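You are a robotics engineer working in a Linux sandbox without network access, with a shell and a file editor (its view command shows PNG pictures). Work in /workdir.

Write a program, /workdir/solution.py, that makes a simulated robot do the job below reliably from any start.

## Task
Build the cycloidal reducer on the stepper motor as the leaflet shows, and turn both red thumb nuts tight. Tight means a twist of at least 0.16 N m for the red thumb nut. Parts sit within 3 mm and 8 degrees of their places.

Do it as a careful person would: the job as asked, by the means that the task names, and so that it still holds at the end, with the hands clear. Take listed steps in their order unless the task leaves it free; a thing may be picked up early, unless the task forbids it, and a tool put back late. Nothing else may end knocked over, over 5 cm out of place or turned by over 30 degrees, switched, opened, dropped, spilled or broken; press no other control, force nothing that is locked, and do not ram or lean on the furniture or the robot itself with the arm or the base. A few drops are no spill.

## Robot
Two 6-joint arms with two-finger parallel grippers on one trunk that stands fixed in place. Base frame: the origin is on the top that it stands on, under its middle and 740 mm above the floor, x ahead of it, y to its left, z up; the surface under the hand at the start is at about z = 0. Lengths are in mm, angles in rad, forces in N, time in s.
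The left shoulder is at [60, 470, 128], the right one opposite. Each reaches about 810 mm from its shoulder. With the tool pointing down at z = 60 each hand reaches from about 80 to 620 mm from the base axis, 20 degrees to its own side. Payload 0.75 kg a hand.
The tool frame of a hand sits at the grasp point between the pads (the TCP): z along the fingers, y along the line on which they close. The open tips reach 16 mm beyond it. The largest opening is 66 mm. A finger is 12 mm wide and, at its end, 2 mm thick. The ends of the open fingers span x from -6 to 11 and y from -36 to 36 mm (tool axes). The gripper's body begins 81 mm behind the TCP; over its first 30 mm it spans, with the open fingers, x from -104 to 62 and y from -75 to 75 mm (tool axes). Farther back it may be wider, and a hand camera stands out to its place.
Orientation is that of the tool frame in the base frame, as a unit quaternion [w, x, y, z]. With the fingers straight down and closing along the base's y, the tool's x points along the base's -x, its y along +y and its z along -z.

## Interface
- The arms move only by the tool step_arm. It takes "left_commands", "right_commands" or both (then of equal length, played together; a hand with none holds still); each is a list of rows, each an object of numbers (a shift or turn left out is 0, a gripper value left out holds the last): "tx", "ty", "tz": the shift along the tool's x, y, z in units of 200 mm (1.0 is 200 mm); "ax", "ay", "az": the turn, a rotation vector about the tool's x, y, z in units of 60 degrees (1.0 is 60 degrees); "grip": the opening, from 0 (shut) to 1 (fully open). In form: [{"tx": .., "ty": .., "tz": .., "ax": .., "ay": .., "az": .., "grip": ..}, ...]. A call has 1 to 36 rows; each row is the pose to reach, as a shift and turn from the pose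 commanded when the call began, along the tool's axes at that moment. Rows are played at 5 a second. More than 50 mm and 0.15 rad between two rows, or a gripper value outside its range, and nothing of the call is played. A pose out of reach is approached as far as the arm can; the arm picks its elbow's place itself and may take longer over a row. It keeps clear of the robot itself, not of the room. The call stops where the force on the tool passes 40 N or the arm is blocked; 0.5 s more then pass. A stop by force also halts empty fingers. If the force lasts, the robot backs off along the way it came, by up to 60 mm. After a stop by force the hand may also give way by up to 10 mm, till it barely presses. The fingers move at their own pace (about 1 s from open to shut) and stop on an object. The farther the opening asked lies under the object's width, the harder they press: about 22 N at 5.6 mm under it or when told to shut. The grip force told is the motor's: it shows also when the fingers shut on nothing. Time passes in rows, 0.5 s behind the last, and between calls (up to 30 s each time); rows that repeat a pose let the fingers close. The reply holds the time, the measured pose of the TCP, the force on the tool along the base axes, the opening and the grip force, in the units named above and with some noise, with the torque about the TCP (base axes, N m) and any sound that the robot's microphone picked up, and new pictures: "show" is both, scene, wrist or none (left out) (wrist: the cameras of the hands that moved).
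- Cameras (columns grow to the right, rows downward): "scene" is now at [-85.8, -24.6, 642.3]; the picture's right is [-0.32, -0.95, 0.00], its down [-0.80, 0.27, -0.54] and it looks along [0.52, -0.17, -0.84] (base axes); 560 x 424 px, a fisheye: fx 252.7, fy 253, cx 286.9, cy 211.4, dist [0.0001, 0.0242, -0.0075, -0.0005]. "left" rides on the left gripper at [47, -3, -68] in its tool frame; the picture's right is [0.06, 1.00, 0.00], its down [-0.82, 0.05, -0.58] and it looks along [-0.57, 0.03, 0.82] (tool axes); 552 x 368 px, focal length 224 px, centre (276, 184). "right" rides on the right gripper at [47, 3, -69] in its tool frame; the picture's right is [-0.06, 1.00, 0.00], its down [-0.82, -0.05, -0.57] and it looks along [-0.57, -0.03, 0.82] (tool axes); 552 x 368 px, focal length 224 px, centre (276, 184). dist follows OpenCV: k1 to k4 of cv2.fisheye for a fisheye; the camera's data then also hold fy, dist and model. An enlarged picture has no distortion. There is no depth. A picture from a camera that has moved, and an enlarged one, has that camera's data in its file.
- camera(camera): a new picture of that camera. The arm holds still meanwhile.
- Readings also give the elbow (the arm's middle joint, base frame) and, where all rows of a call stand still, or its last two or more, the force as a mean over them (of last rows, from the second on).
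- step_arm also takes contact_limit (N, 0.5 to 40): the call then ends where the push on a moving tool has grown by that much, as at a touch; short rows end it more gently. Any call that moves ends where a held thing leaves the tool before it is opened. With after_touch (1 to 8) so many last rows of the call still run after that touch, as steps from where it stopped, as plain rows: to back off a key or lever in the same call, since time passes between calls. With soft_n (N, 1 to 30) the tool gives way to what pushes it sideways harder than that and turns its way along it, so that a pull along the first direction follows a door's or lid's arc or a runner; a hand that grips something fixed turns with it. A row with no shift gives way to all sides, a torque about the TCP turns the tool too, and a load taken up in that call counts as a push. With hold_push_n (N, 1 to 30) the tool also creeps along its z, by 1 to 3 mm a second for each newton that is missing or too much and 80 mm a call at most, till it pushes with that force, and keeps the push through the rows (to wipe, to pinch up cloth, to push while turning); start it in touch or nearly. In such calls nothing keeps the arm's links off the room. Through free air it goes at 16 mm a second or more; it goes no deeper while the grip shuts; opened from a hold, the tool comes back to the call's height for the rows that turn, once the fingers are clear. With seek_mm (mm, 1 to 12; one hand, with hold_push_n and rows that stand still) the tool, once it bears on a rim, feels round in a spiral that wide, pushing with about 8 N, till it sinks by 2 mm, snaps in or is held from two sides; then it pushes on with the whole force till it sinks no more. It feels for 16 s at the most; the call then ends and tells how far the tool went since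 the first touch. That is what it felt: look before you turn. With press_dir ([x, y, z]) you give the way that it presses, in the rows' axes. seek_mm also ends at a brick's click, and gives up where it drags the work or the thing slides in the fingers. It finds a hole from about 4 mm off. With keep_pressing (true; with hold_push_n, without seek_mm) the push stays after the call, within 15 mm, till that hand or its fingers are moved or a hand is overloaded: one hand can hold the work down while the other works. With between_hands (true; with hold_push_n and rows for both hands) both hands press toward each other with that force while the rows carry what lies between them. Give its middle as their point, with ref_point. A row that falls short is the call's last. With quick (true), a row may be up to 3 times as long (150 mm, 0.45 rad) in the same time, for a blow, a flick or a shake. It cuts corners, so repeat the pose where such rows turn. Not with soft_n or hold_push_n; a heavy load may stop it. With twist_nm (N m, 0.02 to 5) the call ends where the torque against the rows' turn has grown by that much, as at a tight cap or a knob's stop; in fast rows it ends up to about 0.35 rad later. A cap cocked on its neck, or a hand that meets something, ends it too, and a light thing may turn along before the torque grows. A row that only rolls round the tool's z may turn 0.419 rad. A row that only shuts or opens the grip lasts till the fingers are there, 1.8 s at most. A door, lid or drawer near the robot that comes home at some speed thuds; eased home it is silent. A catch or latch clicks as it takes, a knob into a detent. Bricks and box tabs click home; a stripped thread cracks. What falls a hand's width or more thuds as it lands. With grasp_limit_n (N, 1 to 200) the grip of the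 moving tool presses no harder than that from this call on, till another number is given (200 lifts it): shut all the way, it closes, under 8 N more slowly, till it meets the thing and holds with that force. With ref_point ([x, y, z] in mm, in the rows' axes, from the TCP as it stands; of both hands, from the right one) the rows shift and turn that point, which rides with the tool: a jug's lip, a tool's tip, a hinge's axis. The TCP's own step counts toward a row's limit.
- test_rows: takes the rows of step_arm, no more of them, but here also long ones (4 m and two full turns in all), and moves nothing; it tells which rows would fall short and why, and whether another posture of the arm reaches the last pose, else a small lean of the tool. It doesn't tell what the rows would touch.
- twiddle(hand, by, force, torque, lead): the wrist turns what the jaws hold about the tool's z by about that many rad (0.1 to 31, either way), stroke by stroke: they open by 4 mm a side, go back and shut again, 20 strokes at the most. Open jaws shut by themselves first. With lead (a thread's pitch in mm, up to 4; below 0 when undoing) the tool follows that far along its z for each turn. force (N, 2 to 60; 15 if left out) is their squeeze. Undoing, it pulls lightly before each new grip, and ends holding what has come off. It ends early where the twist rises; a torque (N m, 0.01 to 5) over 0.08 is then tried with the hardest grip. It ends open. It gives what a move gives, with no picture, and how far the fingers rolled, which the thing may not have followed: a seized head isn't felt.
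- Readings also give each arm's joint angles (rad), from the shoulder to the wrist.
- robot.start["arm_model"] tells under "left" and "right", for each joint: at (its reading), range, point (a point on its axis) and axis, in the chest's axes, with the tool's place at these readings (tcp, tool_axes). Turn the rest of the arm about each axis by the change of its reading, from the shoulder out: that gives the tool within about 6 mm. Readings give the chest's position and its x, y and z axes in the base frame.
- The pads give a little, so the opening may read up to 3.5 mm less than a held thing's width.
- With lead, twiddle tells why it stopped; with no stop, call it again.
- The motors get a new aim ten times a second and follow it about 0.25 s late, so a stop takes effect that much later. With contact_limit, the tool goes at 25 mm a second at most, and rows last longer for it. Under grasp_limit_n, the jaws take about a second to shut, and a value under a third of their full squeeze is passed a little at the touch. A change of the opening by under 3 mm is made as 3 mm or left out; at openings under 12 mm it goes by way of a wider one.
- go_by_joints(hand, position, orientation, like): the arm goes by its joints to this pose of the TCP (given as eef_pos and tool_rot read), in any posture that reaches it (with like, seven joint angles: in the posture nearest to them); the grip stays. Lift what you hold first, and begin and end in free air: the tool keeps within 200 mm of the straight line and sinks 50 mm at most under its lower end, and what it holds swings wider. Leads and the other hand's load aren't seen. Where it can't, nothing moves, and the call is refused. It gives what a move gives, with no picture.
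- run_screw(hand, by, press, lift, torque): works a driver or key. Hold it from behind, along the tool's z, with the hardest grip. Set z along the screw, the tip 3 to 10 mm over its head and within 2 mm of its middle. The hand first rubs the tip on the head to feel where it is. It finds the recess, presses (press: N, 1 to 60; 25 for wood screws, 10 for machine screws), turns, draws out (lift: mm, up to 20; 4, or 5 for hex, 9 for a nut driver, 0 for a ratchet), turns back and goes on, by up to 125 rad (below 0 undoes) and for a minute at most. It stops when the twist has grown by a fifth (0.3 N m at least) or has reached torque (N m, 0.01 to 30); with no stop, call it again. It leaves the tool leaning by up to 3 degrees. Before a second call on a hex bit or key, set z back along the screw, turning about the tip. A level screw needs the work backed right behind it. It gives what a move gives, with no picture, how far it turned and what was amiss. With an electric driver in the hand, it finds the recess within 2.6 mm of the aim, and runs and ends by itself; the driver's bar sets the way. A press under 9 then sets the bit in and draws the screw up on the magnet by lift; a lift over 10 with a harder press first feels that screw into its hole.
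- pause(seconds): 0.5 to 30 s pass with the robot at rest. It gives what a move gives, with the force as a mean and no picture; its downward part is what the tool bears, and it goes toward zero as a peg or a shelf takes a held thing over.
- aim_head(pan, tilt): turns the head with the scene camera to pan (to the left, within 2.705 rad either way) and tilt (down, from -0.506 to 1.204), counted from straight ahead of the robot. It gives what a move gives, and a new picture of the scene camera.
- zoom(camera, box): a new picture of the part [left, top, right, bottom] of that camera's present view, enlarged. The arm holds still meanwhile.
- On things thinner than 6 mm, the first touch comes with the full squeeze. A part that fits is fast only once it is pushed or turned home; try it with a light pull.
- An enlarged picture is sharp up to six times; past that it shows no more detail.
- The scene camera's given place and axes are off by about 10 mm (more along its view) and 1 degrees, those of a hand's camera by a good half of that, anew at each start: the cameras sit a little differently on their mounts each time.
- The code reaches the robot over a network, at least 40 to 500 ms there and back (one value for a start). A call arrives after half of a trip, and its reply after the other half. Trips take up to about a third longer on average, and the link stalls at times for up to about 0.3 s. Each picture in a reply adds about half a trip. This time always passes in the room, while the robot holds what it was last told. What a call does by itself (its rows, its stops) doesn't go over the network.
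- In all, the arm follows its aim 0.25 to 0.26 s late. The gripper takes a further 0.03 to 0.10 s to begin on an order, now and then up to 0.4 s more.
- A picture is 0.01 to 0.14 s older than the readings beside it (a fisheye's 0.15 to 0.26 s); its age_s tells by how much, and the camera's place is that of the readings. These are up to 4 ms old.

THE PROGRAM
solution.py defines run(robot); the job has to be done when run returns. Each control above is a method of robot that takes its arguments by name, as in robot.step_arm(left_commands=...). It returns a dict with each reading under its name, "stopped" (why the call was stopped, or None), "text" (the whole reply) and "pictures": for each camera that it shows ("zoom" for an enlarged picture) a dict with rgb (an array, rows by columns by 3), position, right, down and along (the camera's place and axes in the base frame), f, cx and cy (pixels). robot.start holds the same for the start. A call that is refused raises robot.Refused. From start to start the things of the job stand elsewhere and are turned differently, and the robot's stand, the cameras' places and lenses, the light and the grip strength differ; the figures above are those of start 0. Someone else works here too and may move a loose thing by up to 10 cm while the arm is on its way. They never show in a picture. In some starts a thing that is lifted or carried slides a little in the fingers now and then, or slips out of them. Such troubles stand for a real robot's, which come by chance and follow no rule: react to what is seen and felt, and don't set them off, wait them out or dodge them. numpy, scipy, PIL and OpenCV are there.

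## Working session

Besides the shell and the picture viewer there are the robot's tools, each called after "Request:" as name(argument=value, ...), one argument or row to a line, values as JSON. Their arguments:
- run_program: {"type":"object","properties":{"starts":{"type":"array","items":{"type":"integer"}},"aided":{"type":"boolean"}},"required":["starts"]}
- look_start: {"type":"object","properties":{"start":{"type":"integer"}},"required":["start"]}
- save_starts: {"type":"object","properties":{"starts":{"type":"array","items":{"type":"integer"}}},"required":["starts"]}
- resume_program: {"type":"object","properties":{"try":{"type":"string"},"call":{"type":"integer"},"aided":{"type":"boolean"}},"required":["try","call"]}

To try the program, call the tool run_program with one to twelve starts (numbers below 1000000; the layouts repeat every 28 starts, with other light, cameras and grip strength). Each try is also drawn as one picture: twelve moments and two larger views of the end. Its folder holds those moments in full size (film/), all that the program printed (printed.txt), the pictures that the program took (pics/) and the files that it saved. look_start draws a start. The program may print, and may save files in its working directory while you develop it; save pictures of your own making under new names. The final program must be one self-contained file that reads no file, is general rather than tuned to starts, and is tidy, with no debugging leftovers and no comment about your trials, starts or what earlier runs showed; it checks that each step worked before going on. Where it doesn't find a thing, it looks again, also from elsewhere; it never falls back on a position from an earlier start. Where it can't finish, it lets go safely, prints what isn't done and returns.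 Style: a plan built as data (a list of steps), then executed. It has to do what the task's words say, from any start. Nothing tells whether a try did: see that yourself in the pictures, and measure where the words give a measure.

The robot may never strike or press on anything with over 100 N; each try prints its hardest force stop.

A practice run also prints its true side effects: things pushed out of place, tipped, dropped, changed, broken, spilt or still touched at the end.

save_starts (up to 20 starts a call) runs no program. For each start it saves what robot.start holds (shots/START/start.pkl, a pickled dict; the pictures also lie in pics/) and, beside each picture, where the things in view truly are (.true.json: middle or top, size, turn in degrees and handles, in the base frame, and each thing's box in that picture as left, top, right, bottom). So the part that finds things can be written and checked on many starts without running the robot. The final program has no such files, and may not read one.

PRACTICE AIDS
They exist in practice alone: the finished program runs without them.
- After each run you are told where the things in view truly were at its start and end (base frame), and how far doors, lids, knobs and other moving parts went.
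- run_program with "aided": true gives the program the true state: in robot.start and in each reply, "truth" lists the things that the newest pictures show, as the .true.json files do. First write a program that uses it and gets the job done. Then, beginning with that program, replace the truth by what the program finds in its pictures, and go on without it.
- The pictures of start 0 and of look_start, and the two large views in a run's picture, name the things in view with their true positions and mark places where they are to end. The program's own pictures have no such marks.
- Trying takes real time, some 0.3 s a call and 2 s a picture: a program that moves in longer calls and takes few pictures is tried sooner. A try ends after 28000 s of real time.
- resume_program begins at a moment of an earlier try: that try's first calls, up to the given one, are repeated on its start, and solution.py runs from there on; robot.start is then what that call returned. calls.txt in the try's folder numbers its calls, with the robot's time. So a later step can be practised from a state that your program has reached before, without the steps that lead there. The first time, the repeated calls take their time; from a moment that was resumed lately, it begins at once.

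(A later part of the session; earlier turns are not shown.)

```bash
cd /workdir; cat dev/ev.sh; bash dev/ev.sh 047 | cut -c1-220 | head -120
```

```text
#!/bin/bash
# ev.sh RUN [start] : events
for d in /workdir/runs/$1_start${2:-*}; do echo "== ${d##*/}"; grep -E "DROP|TROUBLE|STOPPED|found|madeout 0.[0-6]" $d/log.txt | sed 's/ F \[.*//; s/ d \[.*//; s/ motor \[.*//; s/red thumb //; s/TROUBLE/!/; s/step_arm //; s/; the commanded.*//' | grep -v "stopped on its way" | cut -c1-130 | tr -s ' ' | tr '\n' ';'; echo; done
== 047_start123

== 047_start125

== 047_start127

== 047_start25
[337] ! the output flange is not where it was;[346] r madeout 0.39 186 f850;[350] r madeout 0.43 196 f848;[353] r madeout 0.40 185 f850;[356] r found output flange [ 19.71 -86.5 22.44] slant 0;
== 047_start53
[381] STOPPED: stopped in row 9 (right hand): the held thing left the tool;[390] r madeout 0.69 412 f571;[390] r found output flange [254.91 -44.83 20.16] slant 120;[390] ! the fallen output flange cannot be picked up;[3
```

```bash
cd /workdir; ls runs/047_start53 runs/047_start53/film; cat runs/047_start53/printed.txt | tail -20; tail -70 runs/047_start53/log.txt | cut -c1-220
```

```text
runs/047_start53:
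calls.txt
film
film.png
log.pkl
log.txt
pics
printed.txt
solution.py
states.pkl

runs/047_start53/film:
00_0s.png
01_32s.png
02_73s.png
03_99s.png
04_143s.png
05_182s.png
06_265s.png
07_332s.png
08_457s.png
09_565s.png
10_676s.png
11_715s.png
Not done: set the output flange's pins into the disc.
Not done: lay the cover over the flange and the studs.
Not done: start both red thumb nuts on the studs.
Not done: turn both red thumb nuts tight.
[355] r gate [ 0.86 -0.09 -5.29] [ 1.24 -0.41 -0.82] F [3.6 6.3 2.5] gap 23.2
[357] r motor 0.84 147 f223 d [-0.12  0.55 -0.4 ] [ 0.04 -0.02  0.1 ] sd [0.03 0.03 0.06] T:l-61/0
[358] r load 0.90 251 f396 d [-0.08 -0.   -0.08] [ 0.34  0.14 -0.02] sd [0.03 0.03 0.05] in-hand [ 1.61  0.18 29.67] axis [0.38 0.01] T:l-61/0
[358] r seat [ 0.39 -0.01  1.77] F [ 6.6 11.1  0.1] gap 23.2
[361] r motor 0.87 192 f223 d [-0.74  0.64 -0.43] [0.08 0.11 0.07] sd [0.04 0.04 0.08] T:l-61/0
[362] r check 0.88 286 f483 d [-0.56 -0.11 -0.97] [ 0.22  0.12 -0.84] sd [0.03 0.03 0.07] T:l-61/0
[362] r radial 0.45 F [ 0.  -0.3 -4.5] gap 34.2
[362] CHECKPOINT 8
[362] r choice output flange [  71.84 -118.42] -0.3927 F [ 0.  -0.3 -4.5] gap 34.2
[365] r part 0.80 399 f223 d [ 3.22  1.55 -1.25] [ 0.02 -0.02 58.57] sd [0.18 0.14 0.15] T:o-91/0
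[366] r part 0.80 398 f734 d [ 0.62 -0.43 -0.52] [0.13 0.09 0.2 ] sd [0.06 0.05 0.05] T:o-91/0
[369] r part 0.89 369 f223 d [-0.05 -1.01 -0.66] [-0.22 -0.34  0.  ] sd [0.07 0.08 0.13] T:o-91/0
[370] r part 0.84 349 f596 d [ 0.03 -0.37 -0.59] [-0.11  0.2   0.  ] sd [0.03 0.03 0.05] T:o-91/0
[371] r settle 1 2.5 [ 0.65  1.8  -1.6 ] F [-0.4  0.5  2.8] gap 38.0
[372] r part 0.87 343 f223 d [ 0.21  0.49 -0.07] [ 0.15 -0.47 -0.  ] sd [0.06 0.07 0.1 ] T:o-91/0
[373] r part 0.84 328 f501 d [ 0.21 -0.04 -0.29] [ 0.09 -0.26  0.  ] sd [0.03 0.03 0.05] T:o-91/0
[374] r settle 1 1.5 [-0.56  2.72 -1.54] F [-0.9  1.2  2.3] gap 38.0
[375] r settle 1 1.5 [-0.59  1.73 -1.04] F [ 0.3  6.7 -2. ] gap 38.0
[376] r settle 1.2 1.5 [ 0.01 -1.45  0.31] F [ 1.2  6.8 -1.7] gap 38.0
[377] r grasp [ 2.63  0.   48.97] F [1.1 7.4 0.4] gap 21.8
[380] r load 0.81 250 f419 d [-0.01  0.56 -0.47] [0.22 0.32 0.  ] sd [0.04 0.04 0.06] in-hand [ 3.19  0.06 49.44] axis [-0.22  0.29] T:o-91/0
[381] step_arm STOPPED: stopped in row 9 (right hand): the held thing left the tool; the commanded pose is now the measured one
[381] step_arm TEXT stopped in row 9 (right hand): the held thing left the tool; the commanded pose is now the measured one
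[381] TROUBLE the right arm was stopped on its way
[387] parts out?(251,-39) red(283,66) red(394,-132) cov(355,-263)
[387] world cov(353,-275,8/0) lob(333,-29,70/0) out(248,-55,22/120) red(275,56,7/0) red(388,-141,7/0) rol(295,-46,68/0) rol(295,-13,68/0) rol(321,-67,68/0) rol(321,7,68/0) rol(354,-60,68/0) rol(354,0,68/0) rol(369,-30,68
[387] CHECKPOINT 8
[390] r madeout 0.69 412 f571 d [-0.  0.  0.] [ 0.  0. -0.] sd [0.03 0.24 0.04] T:o-7/120
[390] r found output flange [254.91 -44.83  20.16] slant 120 F [ -4.2 -11.3  -3.1] gap 66.0
[390] world cov(353,-275,8/0) lob(333,-29,70/0) out(248,-55,22/120) red(275,56,7/0) red(388,-141,7/0) rol(295,-46,68/0) rol(295,-13,68/0) rol(321,-67,68/0) rol(321,7,68/0) rol(354,-60,68/0) rol(354,0,68/0) rol(369,-30,68
[390] TROUBLE the fallen output flange cannot be picked up
[394] parts out?(251,-39) red(283,66) red(394,-132) cov(356,-263)
[394] world cov(353,-275,8/0) lob(333,-29,70/0) out(248,-55,22/120) red(275,56,7/0) red(388,-141,7/0) rol(295,-46,68/0) rol(295,-13,68/0) rol(321,-67,68/0) rol(321,7,68/0) rol(354,-60,68/0) rol(354,0,68/0) rol(369,-30,68
[394] CHECKPOINT 8
[397] r madeout 0.69 420 f223 d [-0.  0. -0.] [-0.  0. -0.] sd [0.2  0.33 0.21] T:o-7/120
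[397] r found output flange [252.8  -44.11  18.1 ] slant 120 F [-4.5 -8.  -1.4] gap 66.0
[397] world cov(353,-275,8/0) lob(333,-29,70/0) out(248,-55,22/120) red(275,56,7/0) red(388,-141,7/0) rol(295,-46,68/0) rol(295,-13,68/0) rol(321,-67,68/0) rol(321,7,68/0) rol(354,-60,68/0) rol(354,0,68/0) rol(369,-30,68
[397] TROUBLE the fallen output flange cannot be picked up
[402] parts out?(251,-39) red(283,66) red(394,-132) cov(356,-263)
[402] world cov(353,-275,8/0) lob(333,-29,70/0) out(248,-55,22/120) red(275,56,7/0) red(388,-141,7/0) rol(295,-46,68/0) rol(295,-13,68/0) rol(321,-67,68/0) rol(321,7,68/0) rol(354,-60,68/0) rol(354,0,68/0) rol(369,-30,68
[402] CHECKPOINT 8
[405] r madeout 0.61 365 f550 d [-0.  0.  0.] [-0. -0.  0.] sd [0.07 0.08 0.14] T:o-7/120
[408] r madeout 0.59 351 f555 d [-0. -0.  0.] [ 0.  0. -0.] sd [0.07 0.08 0.14] T:o-7/120
[412] r madeout 0.65 391 f571 d [-0.  0.  0.] [-0. -0.  0.] sd [0.04 0.23 0.03] T:o-7/120
[418] l madeout 0.82 331 f323 d [-0.  0.  0.] [-0.  0. -0.] sd [0.31 0.44 0.05] T:o-7/120
[418] l found output flange [252.51 -45.44  19.4 ] slant 120 F [-8.7 12.1 -3.9] gap 66.0
[418] world cov(353,-275,8/0) lob(333,-29,70/0) out(248,-55,22/120) red(275,56,7/0) red(388,-141,7/0) rol(295,-46,68/0) rol(295,-13,68/0) rol(321,-67,68/0) rol(321,7,68/0) rol(354,-60,68/0) rol(354,0,68/0) rol(369,-30,68
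[418] TROUBLE the fallen output flange cannot be picked up
[422] parts out?(251,-39) red(283,66) red(394,-132) cov(355,-263)
[422] world cov(353,-275,8/0) lob(333,-29,70/0) out(248,-55,22/120) red(275,56,7/0) red(388,-141,7/0) rol(295,-46,68/0) rol(295,-13,68/0) rol(321,-67,68/0) rol(321,7,68/0) rol(354,-60,68/0) rol(354,0,68/0) rol(369,-30,68
[422] CHECKPOINT 8
[425] r madeout 0.64 394 f579 d [0. 0. 0.] [ 0. -0.  0.] sd [0.19 0.09 0.07] T:o-7/120
[428] r madeout 0.69 431 f575 d [ 0. -0.  0.] [-0. -0.  0.] sd [0.15 0.08 0.1 ] T:o-7/120
[428] r found output flange [255.67 -43.71  19.76] slant 120 F [2.3 9.9 0.5] gap 66.0
[428] world cov(353,-275,8/0) lob(333,-29,70/0) out(248,-55,22/120) red(275,56,7/0) red(388,-141,7/0) rol(295,-46,68/0) rol(295,-13,68/0) rol(321,-67,68/0) rol(321,7,68/0) rol(354,-60,68/0) rol(354,0,68/0) rol(369,-30,68
[428] TROUBLE the fallen output flange cannot be picked up
[432] parts out?(251,-39) red(283,66) red(394,-132) cov(356,-263)
[432] world cov(353,-275,8/0) lob(333,-29,70/0) out(248,-55,22/120) red(275,56,7/0) red(388,-141,7/0) rol(295,-46,68/0) rol(295,-13,68/0) rol(321,-67,68/0) rol(321,7,68/0) rol(354,-60,68/0) rol(354,0,68/0) rol(369,-30,68
[432] CHECKPOINT 8
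[435] r madeout 0.71 424 f583 d [ 0.  0. -0.] [-0. -0. -0.] sd [0.08 0.18 0.07] T:o-7/120
[435] r found output flange [255.67 -43.34  20.34] slant 120 F [-2.7 -8.8 -1.9] gap 66.0
[435] world cov(353,-275,8/0) lob(333,-29,70/0) out(248,-55,22/120) red(275,56,7/0) red(388,-141,7/0) rol(295,-46,68/0) rol(295,-13,68/0) rol(321,-67,68/0) rol(321,7,68/0) rol(354,-60,68/0) rol(354,0,68/0) rol(369,-30,68
[435] TROUBLE the fallen output flange cannot be picked up
[439] parts out?(251,-39) red(283,66) red(394,-132) cov(355,-263)
[439] world cov(353,-275,8/0) lob(333,-29,70/0) out(248,-55,22/120) red(275,56,7/0) red(388,-141,7/0) rol(295,-46,68/0) rol(295,-13,68/0) rol(321,-67,68/0) rol(321,7,68/0) rol(354,-60,68/0) rol(354,0,68/0) rol(369,-30,68
[439] CHECKPOINT 8
[442] r madeout 0.68 414 f563 d [0. 0. 0.] [-0.  0. -0.] sd [0.06 0.09 0.13] T:o-7/120
[442] r found output flange [254.17 -42.53  20.73] slant 119 F [-3.9 -7.9 -2.6] gap 66.0
[442] world cov(353,-275,8/0) lob(333,-29,70/0) out(248,-55,22/120) red(275,56,7/0) red(388,-141,7/0) rol(295,-46,68/0) rol(295,-13,68/0) rol(321,-67,68/0) rol(321,7,68/0) rol(354,-60,68/0) rol(354,0,68/0) rol(369,-30,68
[442] TROUBLE the fallen output flange cannot be picked up
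```

View /workdir/runs/047_start53/film.png

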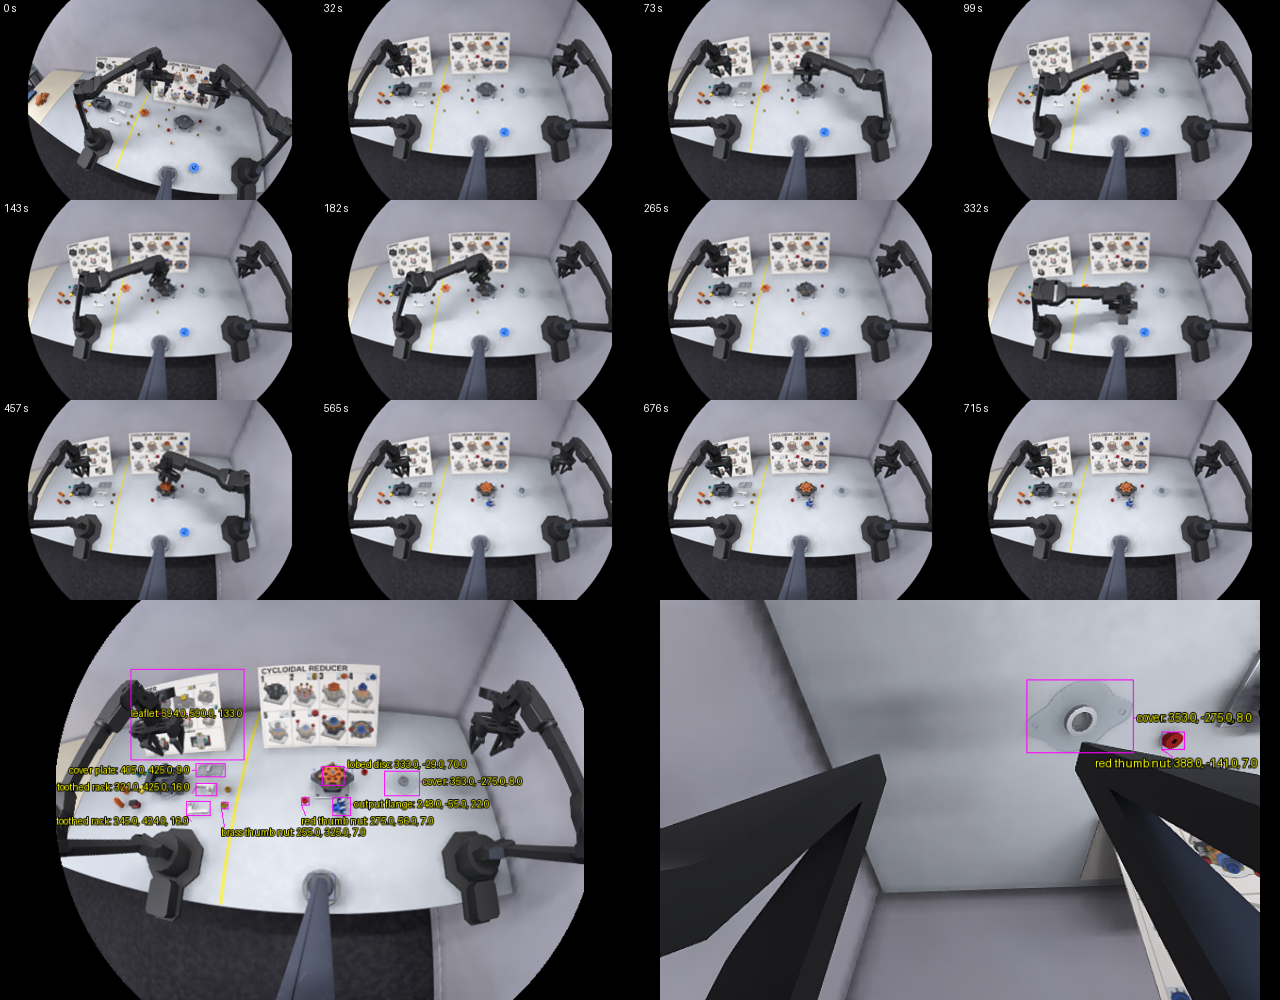

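```bash
cd /workdir; for s in 123 125 127; do echo "== $s"; cat runs/047_start$s/printed.txt | tail -5; done; for s in 123 125 127; do echo == 046 $s; cat runs/046_start$s/printed.txt | tail -8; grep -n -i "stopped" runs/046_start$s/calls.txt | head; done; wc -l src/*; cat src/g_job.py
```

```text
== 123
The right hand has tightened a nut with 0.29 N m.
The left hand has tightened a nut with 0.29 N m.
The reducer is built, and both nuts are tight.
== 125
The left hand has tightened a nut with 0.27 N m.
The right hand has tightened a nut with 0.26 N m.
The reducer is built, and both nuts are tight.
== 127
The left hand has tightened a nut with 0.26 N m.
The right hand has tightened a nut with 0.26 N m.
The reducer is built, and both nuts are tight.
== 046 123
Trouble while trying to set the output flange's pins into the disc: the left arm was stopped on its way.
The right hand has tightened a nut with 0.28 N m.
The left hand has tightened a nut with 0.31 N m.
The reducer is built, and both nuts are tight.
== 046 125
Trouble while trying to slide the seven rollers onto the pins: the roller is not where it was.
Trouble while trying to set the output flange's pins into the disc: the right arm was stopped on its way.
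The left hand has tightened a nut with 0.27 N m.
The right hand has tightened a nut with 0.29 N m.
The reducer is built, and both nuts are tight.
== 046 127
Trouble while trying to slide the seven rollers onto the pins: the roller is not where it was.
Trouble while trying to lay the cover over the flange and the studs: the left arm was stopped on its way.
The left hand has tightened a nut with 0.26 N m.
The right hand has tightened a nut with 0.27 N m.
The reducer is built, and both nuts are tight.
  112 src/a_geom.py
  175 src/b_shapes.py
  207 src/c_vision.py
  226 src/d_arm.py
  178 src/e_bench.py
  476 src/f_hand.py
  399 src/g_job.py
   33 src/h_plan.py
 1806 total


# ---------------------------------------------------------------- the job

MOST_ACTIONS, MOST_TROUBLES = 70, 7         # in all; in a row
TILTS = (0, 0.15, 0.3, 0.45, 1.57, 1.72, 1.87)      # left at the first four a part rights itself; at the others it lies
MARGINS = (2.0, 0.0)                        # the room left round the open hand: as a rule, and for want of better
SHARED_PLACE = (180, 0)                     # on the table, where both hands reach


class Job:
    """Carries out the steps of the plan with both hands."""

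    def __init__(self, robot):
        self.robot, self.bench = robot, Bench()
        self.hands = [Hand(robot, side, self.bench) for side in ("left", "right")]
        self.head_error, self.troubles = None, 0

    def take_turn(self, hand):
        """Clears the way for one hand."""
        for other in self.hands:
            if other is not hand:
                other.park()

    def tile(self, view, centre, half):
        """An enlarged picture from the head of a square of the table; view is the head's present picture."""
        box = view.box(centre + grid((-half, half), (-half, half), [0]))
        tile = View(self.robot.zoom(camera="scene", box=box)["pictures"]["zoom"])
        tile.pose = view.pose @ inv(view.given) @ tile.given
        return tile

    def find_motor(self, view):
        """Finds the motor from the head, and corrects the head camera's pose by it; tells whether it was there."""
        doubt = dict(far=(12, 12, 35), turns=span(0.2, 0.1), spread=(10, 10, 10, 0.02, 0.02, 0.1))
        centre = np.array([300, 0, PLATE_HEIGHT])
        places = centre + grid(span(130, 3), span(180, 3), [0])
        guess = self.tile(view, centre, 250).hunt(MOTOR, centre, places, **doubt)[1]
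        tile = self.tile(view, guess[:3, 3] * (1, 1, 0), 130)
        fit = tile.search(MOTOR, inv(tile.pose) @ pose(guess[:3, 3]), **doubt)
        note('scene motor %.2f' % fit.share)
        if fit.share > 0.6:
            seen = tile.pose @ fit.T
            self.bench.motor = pose((*seen[:2, 3], PLATE_HEIGHT), (0, 0, heading(seen)))
            self.head_error = self.bench.motor @ inv(seen)
            view.pose = self.head_error @ view.given
        return fit.share > 0.6

    def lost(self, step):
        return self.bench.sheet is None

    def get_bearings(self, step):
        """Takes the hands out of the head's sight, finds the motor and the leaflet, and lists the parts."""
        for hand in self.hands:
            hand.jump(hand.posture(hand.rest)[0])
        for pan, tilt in ((0.0, 1.05), (0.2, 0.95), (-0.2, 1.15)):
            view = View(self.robot.aim_head(pan=pan, tilt=tilt)["pictures"]["scene"])
            if self.find_motor(view) and self.bench.find_sheet(self.tile(view, (480, 0, 0), 330)):
                return self.survey(view, LOOSE)
        raise Trouble("the motor or the leaflet is not in sight")

    def survey(self, view, stage):
        """Lists the parts off the motor anew from the head; those in a new place get this stage.

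        Known parts that the head does not see are kept while some are missing.
        """
        bench = self.bench
        tiles = [self.tile(view, (260, y, 0), 230) for y in (170, -190)]
        bench.find_border(tiles[0])
        known = [part for part in bench.parts if part.stage <= LOOSE]
        bench.forget(*known)
        for tile in tiles:
            bench.notice(tile, 900)
        if COVERS in bench.missing():
            share, T = max(map(bench.find_cover, tiles), key=lambda found: found[0])
            if share > 0.6:
                bench.parts.append(Part(COVERS, standing(T)))
        for part in bench.parts:
            unmoved = any(old.stage == LOOSE and part.near(old.kind, old.pose[:3, 3]) for old in known)
            if part.stage == LOOSE and not unmoved:
                part.stage = stage
        for old in known:
            if old.kind in bench.missing() and not bench.knows(old.kind, old.pose[:3, 3]):
                bench.parts.append(old)
        note('parts', None, ' '.join('%s%s(%d,%d)' % (p.kind.name[:3], '?' * (not p.stage), *p.pose[:2, 3]) for p in bench.parts if p.stage <= LOOSE))

    def overlook(self, place):
        """Brings the nearer hand over this place, and returns it."""
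        hand = self.hands[int(place[1] < 0)]
        self.take_turn(hand)
        hand.overlook(np.array(place))
        return hand

    def muster(self, kind):
        """Looks with the hands at the doubtful parts of this kind, and then everywhere till none is missing."""
        doubtful, (x, y) = self.bench.having(kind, DOUBTFUL), self.bench.motor[:2, 3]
        self.bench.forget(*doubtful)
        for place in ([part.pose[:2, 3] for part in doubtful] * 3 + [(x, y), (x + 90, y + 30), (x + 90, y - 30), (x, y)]
                      + [(px, side * py) for px, py in ((200, 60), (400, 220), (200, 250)) for side in (1, -1)]):
            with suppress(Trouble):
                if kind in self.bench.missing():
                    self.overlook(place).seek(kind)

    def untaught(self, step):
        return [hand for hand in self.hands if not hand.taught]

    def teach(self, step):
        """Lets one hand learn its errors from its fingertips and from four sights of the motor."""
        hand, motor = self.untaught(step)[0], self.bench.motor[:3, 3] * (1, 1, 0)
        self.take_turn(hand)
        hand.forget()
        outward = unit(motor - hand.shoulder * (1, 1, 0))
        doubts, fingers_seen = [8.0, 10.0, 14.0, 35.0], hand.sight_fingers()
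        for turn, height, back in ((0, 215, 0), (1.4, 185, 30), (-1.4, 185, 30), (0, 160, 0),
                                   (0.7, 200, 15), (-0.7, 200, 15), (2.1, 185, 30), (-2.1, 185, 30)):
            hand.travel(downward(motor - back * outward + height * UP, azimuth(outward) + turn))
            fingers_seen = fingers_seen or hand.sight_fingers()
            view = hand.look()
            with suppress(Trouble):
                hand.sight_motor(view, doubts[-1])
                doubts.pop()
                self.bench.notice(view, 200)
            if not doubts:
                break
        hand.taught = fingers_seen and not doubts
        if not hand.taught:
            raise Trouble("the %s hand cannot tell where it is" % hand.side)

    def grips(self, hand, part, lean=0.0, margin=MARGINS[0]):
        """The yaws at which the hand can take a part, with their merits; repeated trouble shuffles those."""
        kind, body = part.kind, hand_points(part.kind.width + PICK_SLACK)
        for yaw in np.unique(wrap(kind.square(part.pose, np.arange(24) * TURN / 24)).round(4)):
            T = clasp(kind, part.pose, yaw, lean)
            if not (hand.reaches(T) and hand.reaches(raised(T, 45)) and off_table(T)):
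                continue
            room, beside = self.bench.room(carry(T, body), part), carry(inv(part.pose) @ T, body)
            if room > margin and clearance(beside[beside[:, 2] > 0], kind.bulk) > 0:
                sight = np.linspace(carry(part.pose, (0, 0, kind.height)), carry(raised(T, 20), hand.mount()[:3, 3]), 8)
                headroom = self.bench.room(carry(T, body[body[:, 2] < -80]), part)
                merit = (min(room, 12) + min(self.bench.room(sight, part), 10) / 2 + min(headroom, 50) / 10
                         - 25 * abs(lean) - abs(hand.posture(T)[0][5]))
                yield merit + CHANCE.normal(0, 2 * max(self.troubles - 1, 0)), yaw

    def stance(self, hand, part, grasp, goal, period):
        """The best of the poses like goal in which the hand can leave the part, with its merit."""
        kind, best = part.kind, (None, None)
        body = hand_points(kind.width + RELEASE_SLACK)
        for turn in np.arange(0, TURN - 0.01, period or TURN / 24):
            T = goal @ spin(turn) @ inv(grasp)
            farther = pose(6 * unit((T[:3, 3] - hand.shoulder) * (1, 1, 0)))
            if not (hand.reaches(farther @ raised(T, 50)) and hand.reaches(T)):
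                continue
            room = self.bench.room(carry(T, body[body[:, 2] < TIP_REACH - 2]), part)
            if goal[2, 3] < PLATE_HEIGHT / 2:
                room = min(room, self.bench.room(carry(goal @ spin(turn), kind.points), part) - 10)
            aside = np.linalg.norm((carry(T, hand.mount()[:3, 3]) - self.bench.motor[:3, 3])[:2])
            merit = min(room, 6) - aside / 15 - max(0, abs(hand.posture(T)[0][5]) - 2.2) * 8
            if kind is NUTS:
                merit -= 3 * max(hand.posture(T)[0][5] + 1, 0)
            if room > 1.5 and (best[0] is None or merit > best[0]):
                best = (merit, goal @ spin(turn))
        return best

    def deliveries(self, parts, goals):
        """The ways to bring one of these parts straight to the motor: merit, hand, part, yaw and goal.

        What only one hand can reach has more merit.
        """
        def alone(hand, T):
            return not any(other.reaches(raised(clasp(kind, T, 0), 45)) for other in self.hands if other is not hand)

        kind = parts[0].kind
        for hand in self.hands:
            ends = None
            for part in parts:
                for merit, yaw in self.grips(hand, part):
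                    if kind.period or ends is None:
                        grasp = inv(clasp(kind, part.pose, yaw)) @ part.pose
                        ends = [(self.stance(hand, part, grasp, goal, kind.period)[0], goal) for goal in goals]
                        ends = [(worth + 8 * alone(hand, goal), goal) for worth, goal in ends if worth is not None]
                    for worth, goal in ends:
                        yield merit + worth + 12 * alone(hand, part.pose), hand, part, yaw, goal

    def free_spots(self, part):
        """Places on the table with room for the part, the roomy ones between the arms first."""
        places = grid(np.arange(120, 400, 12), span(276, 12), [0])
        rooms = np.array([self.bench.room(place[None], part) for place in places]) - part.kind.radius
        merits = (np.minimum(rooms, 40) - abs(places[:, 1]) / 10 - places[:, 0] / 30
                  - np.maximum(190 - np.hypot(*places[:, :2].T), 0) / 3)
        return [pose(places[index]) for index in np.argsort(-merits) if rooms[index] > 12]

    def berths(self, hand, part, grasp, spots, tilt):
        """The poses in which the hand can leave a part on these spots, tipped by tilt so that the hand leans less.

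        A part that lies is laid across the table, where a leaning hand has most room to take it again.
        """
        tip = part.kind.resting(pose(turn=tilt * unit(np.cross(UP, grasp[2, :3]))))
        tip = spin(TURN / 4 - azimuth(tip[:, 2])) @ tip
        for spot in spots if off_table(tip @ inv(grasp)) else ():
            T = self.stance(hand, part, grasp @ inv(tip), spot, np.pi * (tilt > 1))[1]
            if T is not None:
                yield T @ tip

    def put_aside(self, hand, wishes=()):
        """Leaves the held part as upright as can be, on the first of these spots that suits or on any free one.

        If it sits too awkwardly for that, it is left as it hangs, with the fingertips just off the table.
        """
        part, spots = hand.part, [*wishes, *self.free_spots(hand.part)]
        poses = list(islice((T for tilt in TILTS for T in self.berths(hand, part, hand.grasp, spots, tilt)), 5))
        hanging = downward((TIP_REACH + 4) * UP, heading(hand.here()) + np.pi) @ hand.grasp
        hanging = max(hanging, part.kind.resting(hanging), key=lambda T: T[2, 3])
        poses += [spot @ hanging for spot in spots[:60:6] if hand.reaches(spot @ hanging @ inv(hand.grasp))]
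        hand.set_down(poses)

    def pick(self, hand, part, yaw, lean):
        """Lets the hand take a part.  The flange's pins are looked at first, by a hand that has a good view of them."""
        def outlook(scout):
            return min(sum(room > 0 for room, _ in scout.side_views(part)), 3) + CHANCE.normal(0, self.troubles)

        if part.kind is FLANGES and part.stage == LOOSE:
            scout = max(sorted(self.hands, key=lambda other: other is not hand), key=outlook)
            self.take_turn(scout)
            scout.sight_pins(part)
        self.take_turn(hand)
        hand.pick(part, yaw, lean)

    def shift(self, part, suits, tilt=0.0, margin=MARGINS[0]):
        """Moves a part to a free spot that suits; tells whether there was a way."""
        spots = self.free_spots(part)
        grips = [(merit, hand, yaw, lean) for hand in self.hands for lean in span(0.75, 0.15)
                 for merit, yaw in sorted(self.grips(hand, part, lean, margin))[-2:]]
        for _, hand, yaw, lean in sorted(grips, key=lambda grip: -grip[0]):
            start = part.pose
            for T in self.berths(hand, part, inv(clasp(part.kind, start, yaw, lean)) @ start, spots, tilt):
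                part.pose = T
                found, part.pose = suits(part), start
                if found:
                    note('relay', hand, part.kind.name, part.pose[:2, 3], yaw, lean, T[:2, 3], tilt)
                    self.pick(hand, part, yaw, lean)
                    self.put_aside(hand, [pose(T[:3, 3] * (1, 1, 0))])
                    return True
        return False

    def relay(self, parts, goals):
        """Moves one of these parts to where a hand can bring it straight to the motor, or else makes room there.

        Parts that cannot be had become doubtful: a closer look may show that they are not what they seemed.
        """
        def remoteness(part):
            return np.linalg.norm(part.pose[:2, 3] - SHARED_PLACE)

        others = [part for part in sorted(self.bench.parts, key=remoteness)
                  if part.stage == LOOSE and part not in parts and remoteness(part) < 160]
        if not (any(self.shift(part, lambda moved: any(self.deliveries([moved], goals)), 0.0, margin)
                    for margin in MARGINS for part in parts)
                or any(self.shift(part, lambda moved: remoteness(moved) > 180) for part in others)):
            for part in parts:
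                part.stage = DOUBTFUL
            raise Trouble("no %s can be reached" % parts[0].kind.name)

    def retrieve(self, part, goals):
        """Accepts a fallen part that sits at one of the goals; any other is put on the table, more nearly upright."""
        def can_rise(moved):
            return slant(moved.pose) < 1 or any(clasp(moved.kind, moved.pose, yaw, lean)[:, 2] @ moved.pose[:, 2] < 0
                                                for hand in self.hands for lean in (-0.6, 0.6)
                                                for _, yaw in self.grips(hand, moved, lean))

        period = part.kind.period or 1e-3
        for goal in goals:
            off = inv(goal) @ part.pose
            if np.hypot(*off[:2, 3]) < 5 and off[2, 3] < 6 and slant(off) < 0.25:
                goal = inv(self.bench.motor) @ goal @ spin(period * round(heading(off) / period))
                with suppress(Trouble):
                    return self.accept(self.overlook(part.pose[:2, 3]), part, goal)
        if not any(self.shift(part, can_rise, tilt) for tilt in TILTS):
            raise Trouble("the fallen %s cannot be picked up" % part.kind.name)

    def accept(self, hand, part, goal):
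        """Counts a part as fitted once the hand has seen it at pose goal on the motor."""
        lies = hand.confirm(part, goal, 2.2)
        note('radial', hand, '%.2f' % (np.hypot(*lies[:2, 3]) - np.hypot(*goal[:2, 3])))
        part.off = pose((*carry(lies, (0, 0, part.kind.height))[:2], goal[2, 3]), (0, 0, heading(lies))) @ inv(goal)
        part.pose, part.stage = self.bench.motor @ goal, FITTED

    def vacant(self, step):
        """The poses of this step on the motor at which it is not done yet."""
        if self.bench.motor is None:
            return step.places
        taken = [part.pose[:2, 3] for part in self.bench.parts if part.stage >= step.stage and part.kind is step.kind]
        goals = [self.bench.motor @ place for place in step.places]
        return [goal for goal in goals if all(np.linalg.norm(goal[:2, 3] - place) > 10 for place in taken)]

    def fit(self, step):
        """Brings one part of this step to its place."""
        motor, kind, goals = self.bench.motor, step.kind, self.vacant(step)
        self.muster(kind)
        fallen, parts = self.bench.having(kind, DOUBTFUL), self.bench.having(kind, LOOSE)
        if fallen:
            return self.retrieve(fallen[0], goals)
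        if not parts:
            raise Trouble("no %s is to be seen" % kind.name)
        choice = max(self.deliveries(parts, goals), key=lambda option: option[0], default=None)
        if choice is None:
            return self.relay(parts, goals)
        _, hand, part, yaw, goal = choice
        note('choice', hand, kind.name, part.pose[:2, 3], yaw)
        self.pick(hand, part, yaw, 0.0)
        goal = self.stance(hand, part, hand.grasp, goal, kind.period)[1]
        if goal is None:
            raise Trouble("the %s sits badly in the %s hand" % (kind.name, hand.side))
        goal = inv(motor) @ goal
        offs = {other.kind: other.off for other in self.bench.parts if other.stage > LOOSE}
        gates = [offs.get(guide, np.eye(4)) @ raised(goal, height - goal[2, 3]) for height, guide in step.gates]
        seen = hand.seat(goal, gates, step.outward)
        if kind is NUTS:
            part.stage = FITTED
            hand.stroke((seen @ goal)[:3, 3], 0)
        hand.release()
        part.pose, part.stage = motor @ goal, DOUBTFUL
        self.accept(hand, part, goal)

    def tighten(self, step):
        """Turns one of the nuts on the studs down to its place, and tight."""
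        motor, options = self.bench.motor, []
        for hand in self.hands:
            for goal in self.vacant(step):
                nut = min(self.bench.parts, key=lambda part: np.linalg.norm(part.pose[:3, 3] - goal[:3, 3]))
                T = self.stance(hand, nut, NUT_GRASP, raised(goal, 7), 0)[1]
                if T is not None:
                    options.append((np.linalg.norm(T[:3, 3] - hand.shoulder), hand, nut, inv(motor) @ goal, T))
        if not options:
            raise Trouble("no hand reaches the nut")
        _, hand, nut, goal, T = min(options, key=lambda option: option[0])
        note('choice', hand, 'turn')
        self.take_turn(hand)
        hand.opening = NUTS.width + RELEASE_SLACK
        for height, far in ((28, 6.0), (12, 5.0)):
            hand.travel(raised(T, height) @ inv(NUT_GRASP))
            seen, lies = hand.inspect(nut, raised(goal, 3.5), far)
        if lies is None or np.linalg.norm(lies[:2, 3] - goal[:2, 3]) > 2:
            nut.stage = DOUBTFUL
            raise Trouble("the nut is not on its stud")
        hand.part = nut
        twist = hand.run_down(carry(seen, (*goal[:2, 3], lies[2, 3])), (seen @ goal)[2, 3])
        note('tight', hand, twist)
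        hand.release()
        nut.pose = motor @ goal
        hand.confirm(nut, goal, 1.0)
        if twist < TIGHT:
            raise Trouble("the nut took only %.2f N m" % twist)
        nut.stage = TIGHTENED
        print("The %s hand has tightened a nut with %.2f N m." % (hand.side, twist))

    def let_go(self):
        """Empties and parks both hands."""
        for hand in sorted(self.hands, key=lambda hand: hand.here()[2, 3]):
            hand.regain_step()
            if hand.part and hand.part.stage > LOOSE:
                hand.part = None
            elif not hand.holds():
                self.bench.forget(hand.part)
                hand.part = None
            if not hand.part and hand.opening == 0:
                hand.grip(hand.gap + RELEASE_SLACK)
            if hand.here()[2, 3] < 150:
                hand.glide(raised(hand.here(), min(150 - hand.here()[2, 3], 45)), learn=False)
            if hand.part:
                self.put_aside(hand)
            hand.park()

    def recover(self):
        """Clears the hands away and looks where the parts are now."""
        if self.bench.sheet is not None:
            self.let_go()
            view = View(self.robot.camera(camera="scene")["pictures"]["scene"])
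            view.pose = self.head_error @ view.given
            self.survey(view, DOUBTFUL)
            note('world')

    def carry_out(self, plan):
        """Works on the first step that is not done, till all are or there is too much trouble; returns those left."""
        for _ in range(MOST_ACTIONS):
            step = next((step for step in plan if step.left(self, step)), None)
            if step is None or self.troubles == MOST_TROUBLES:
                break
            try:
                if self.troubles:
                    self.recover()
                note('CHECKPOINT', self)
                step.action(self, step)
                self.troubles = 0
            except Exception as trouble:
                note('TROUBLE', None, trouble)
                print("Trouble while trying to %s: %s." % (step.text, trouble))
                self.troubles += 1
        for _ in range(3 if self.bench.sheet is not None else 0):
            with suppress(Exception):
                self.let_go()
        return [step for step in plan if step.left(self, step)]
```

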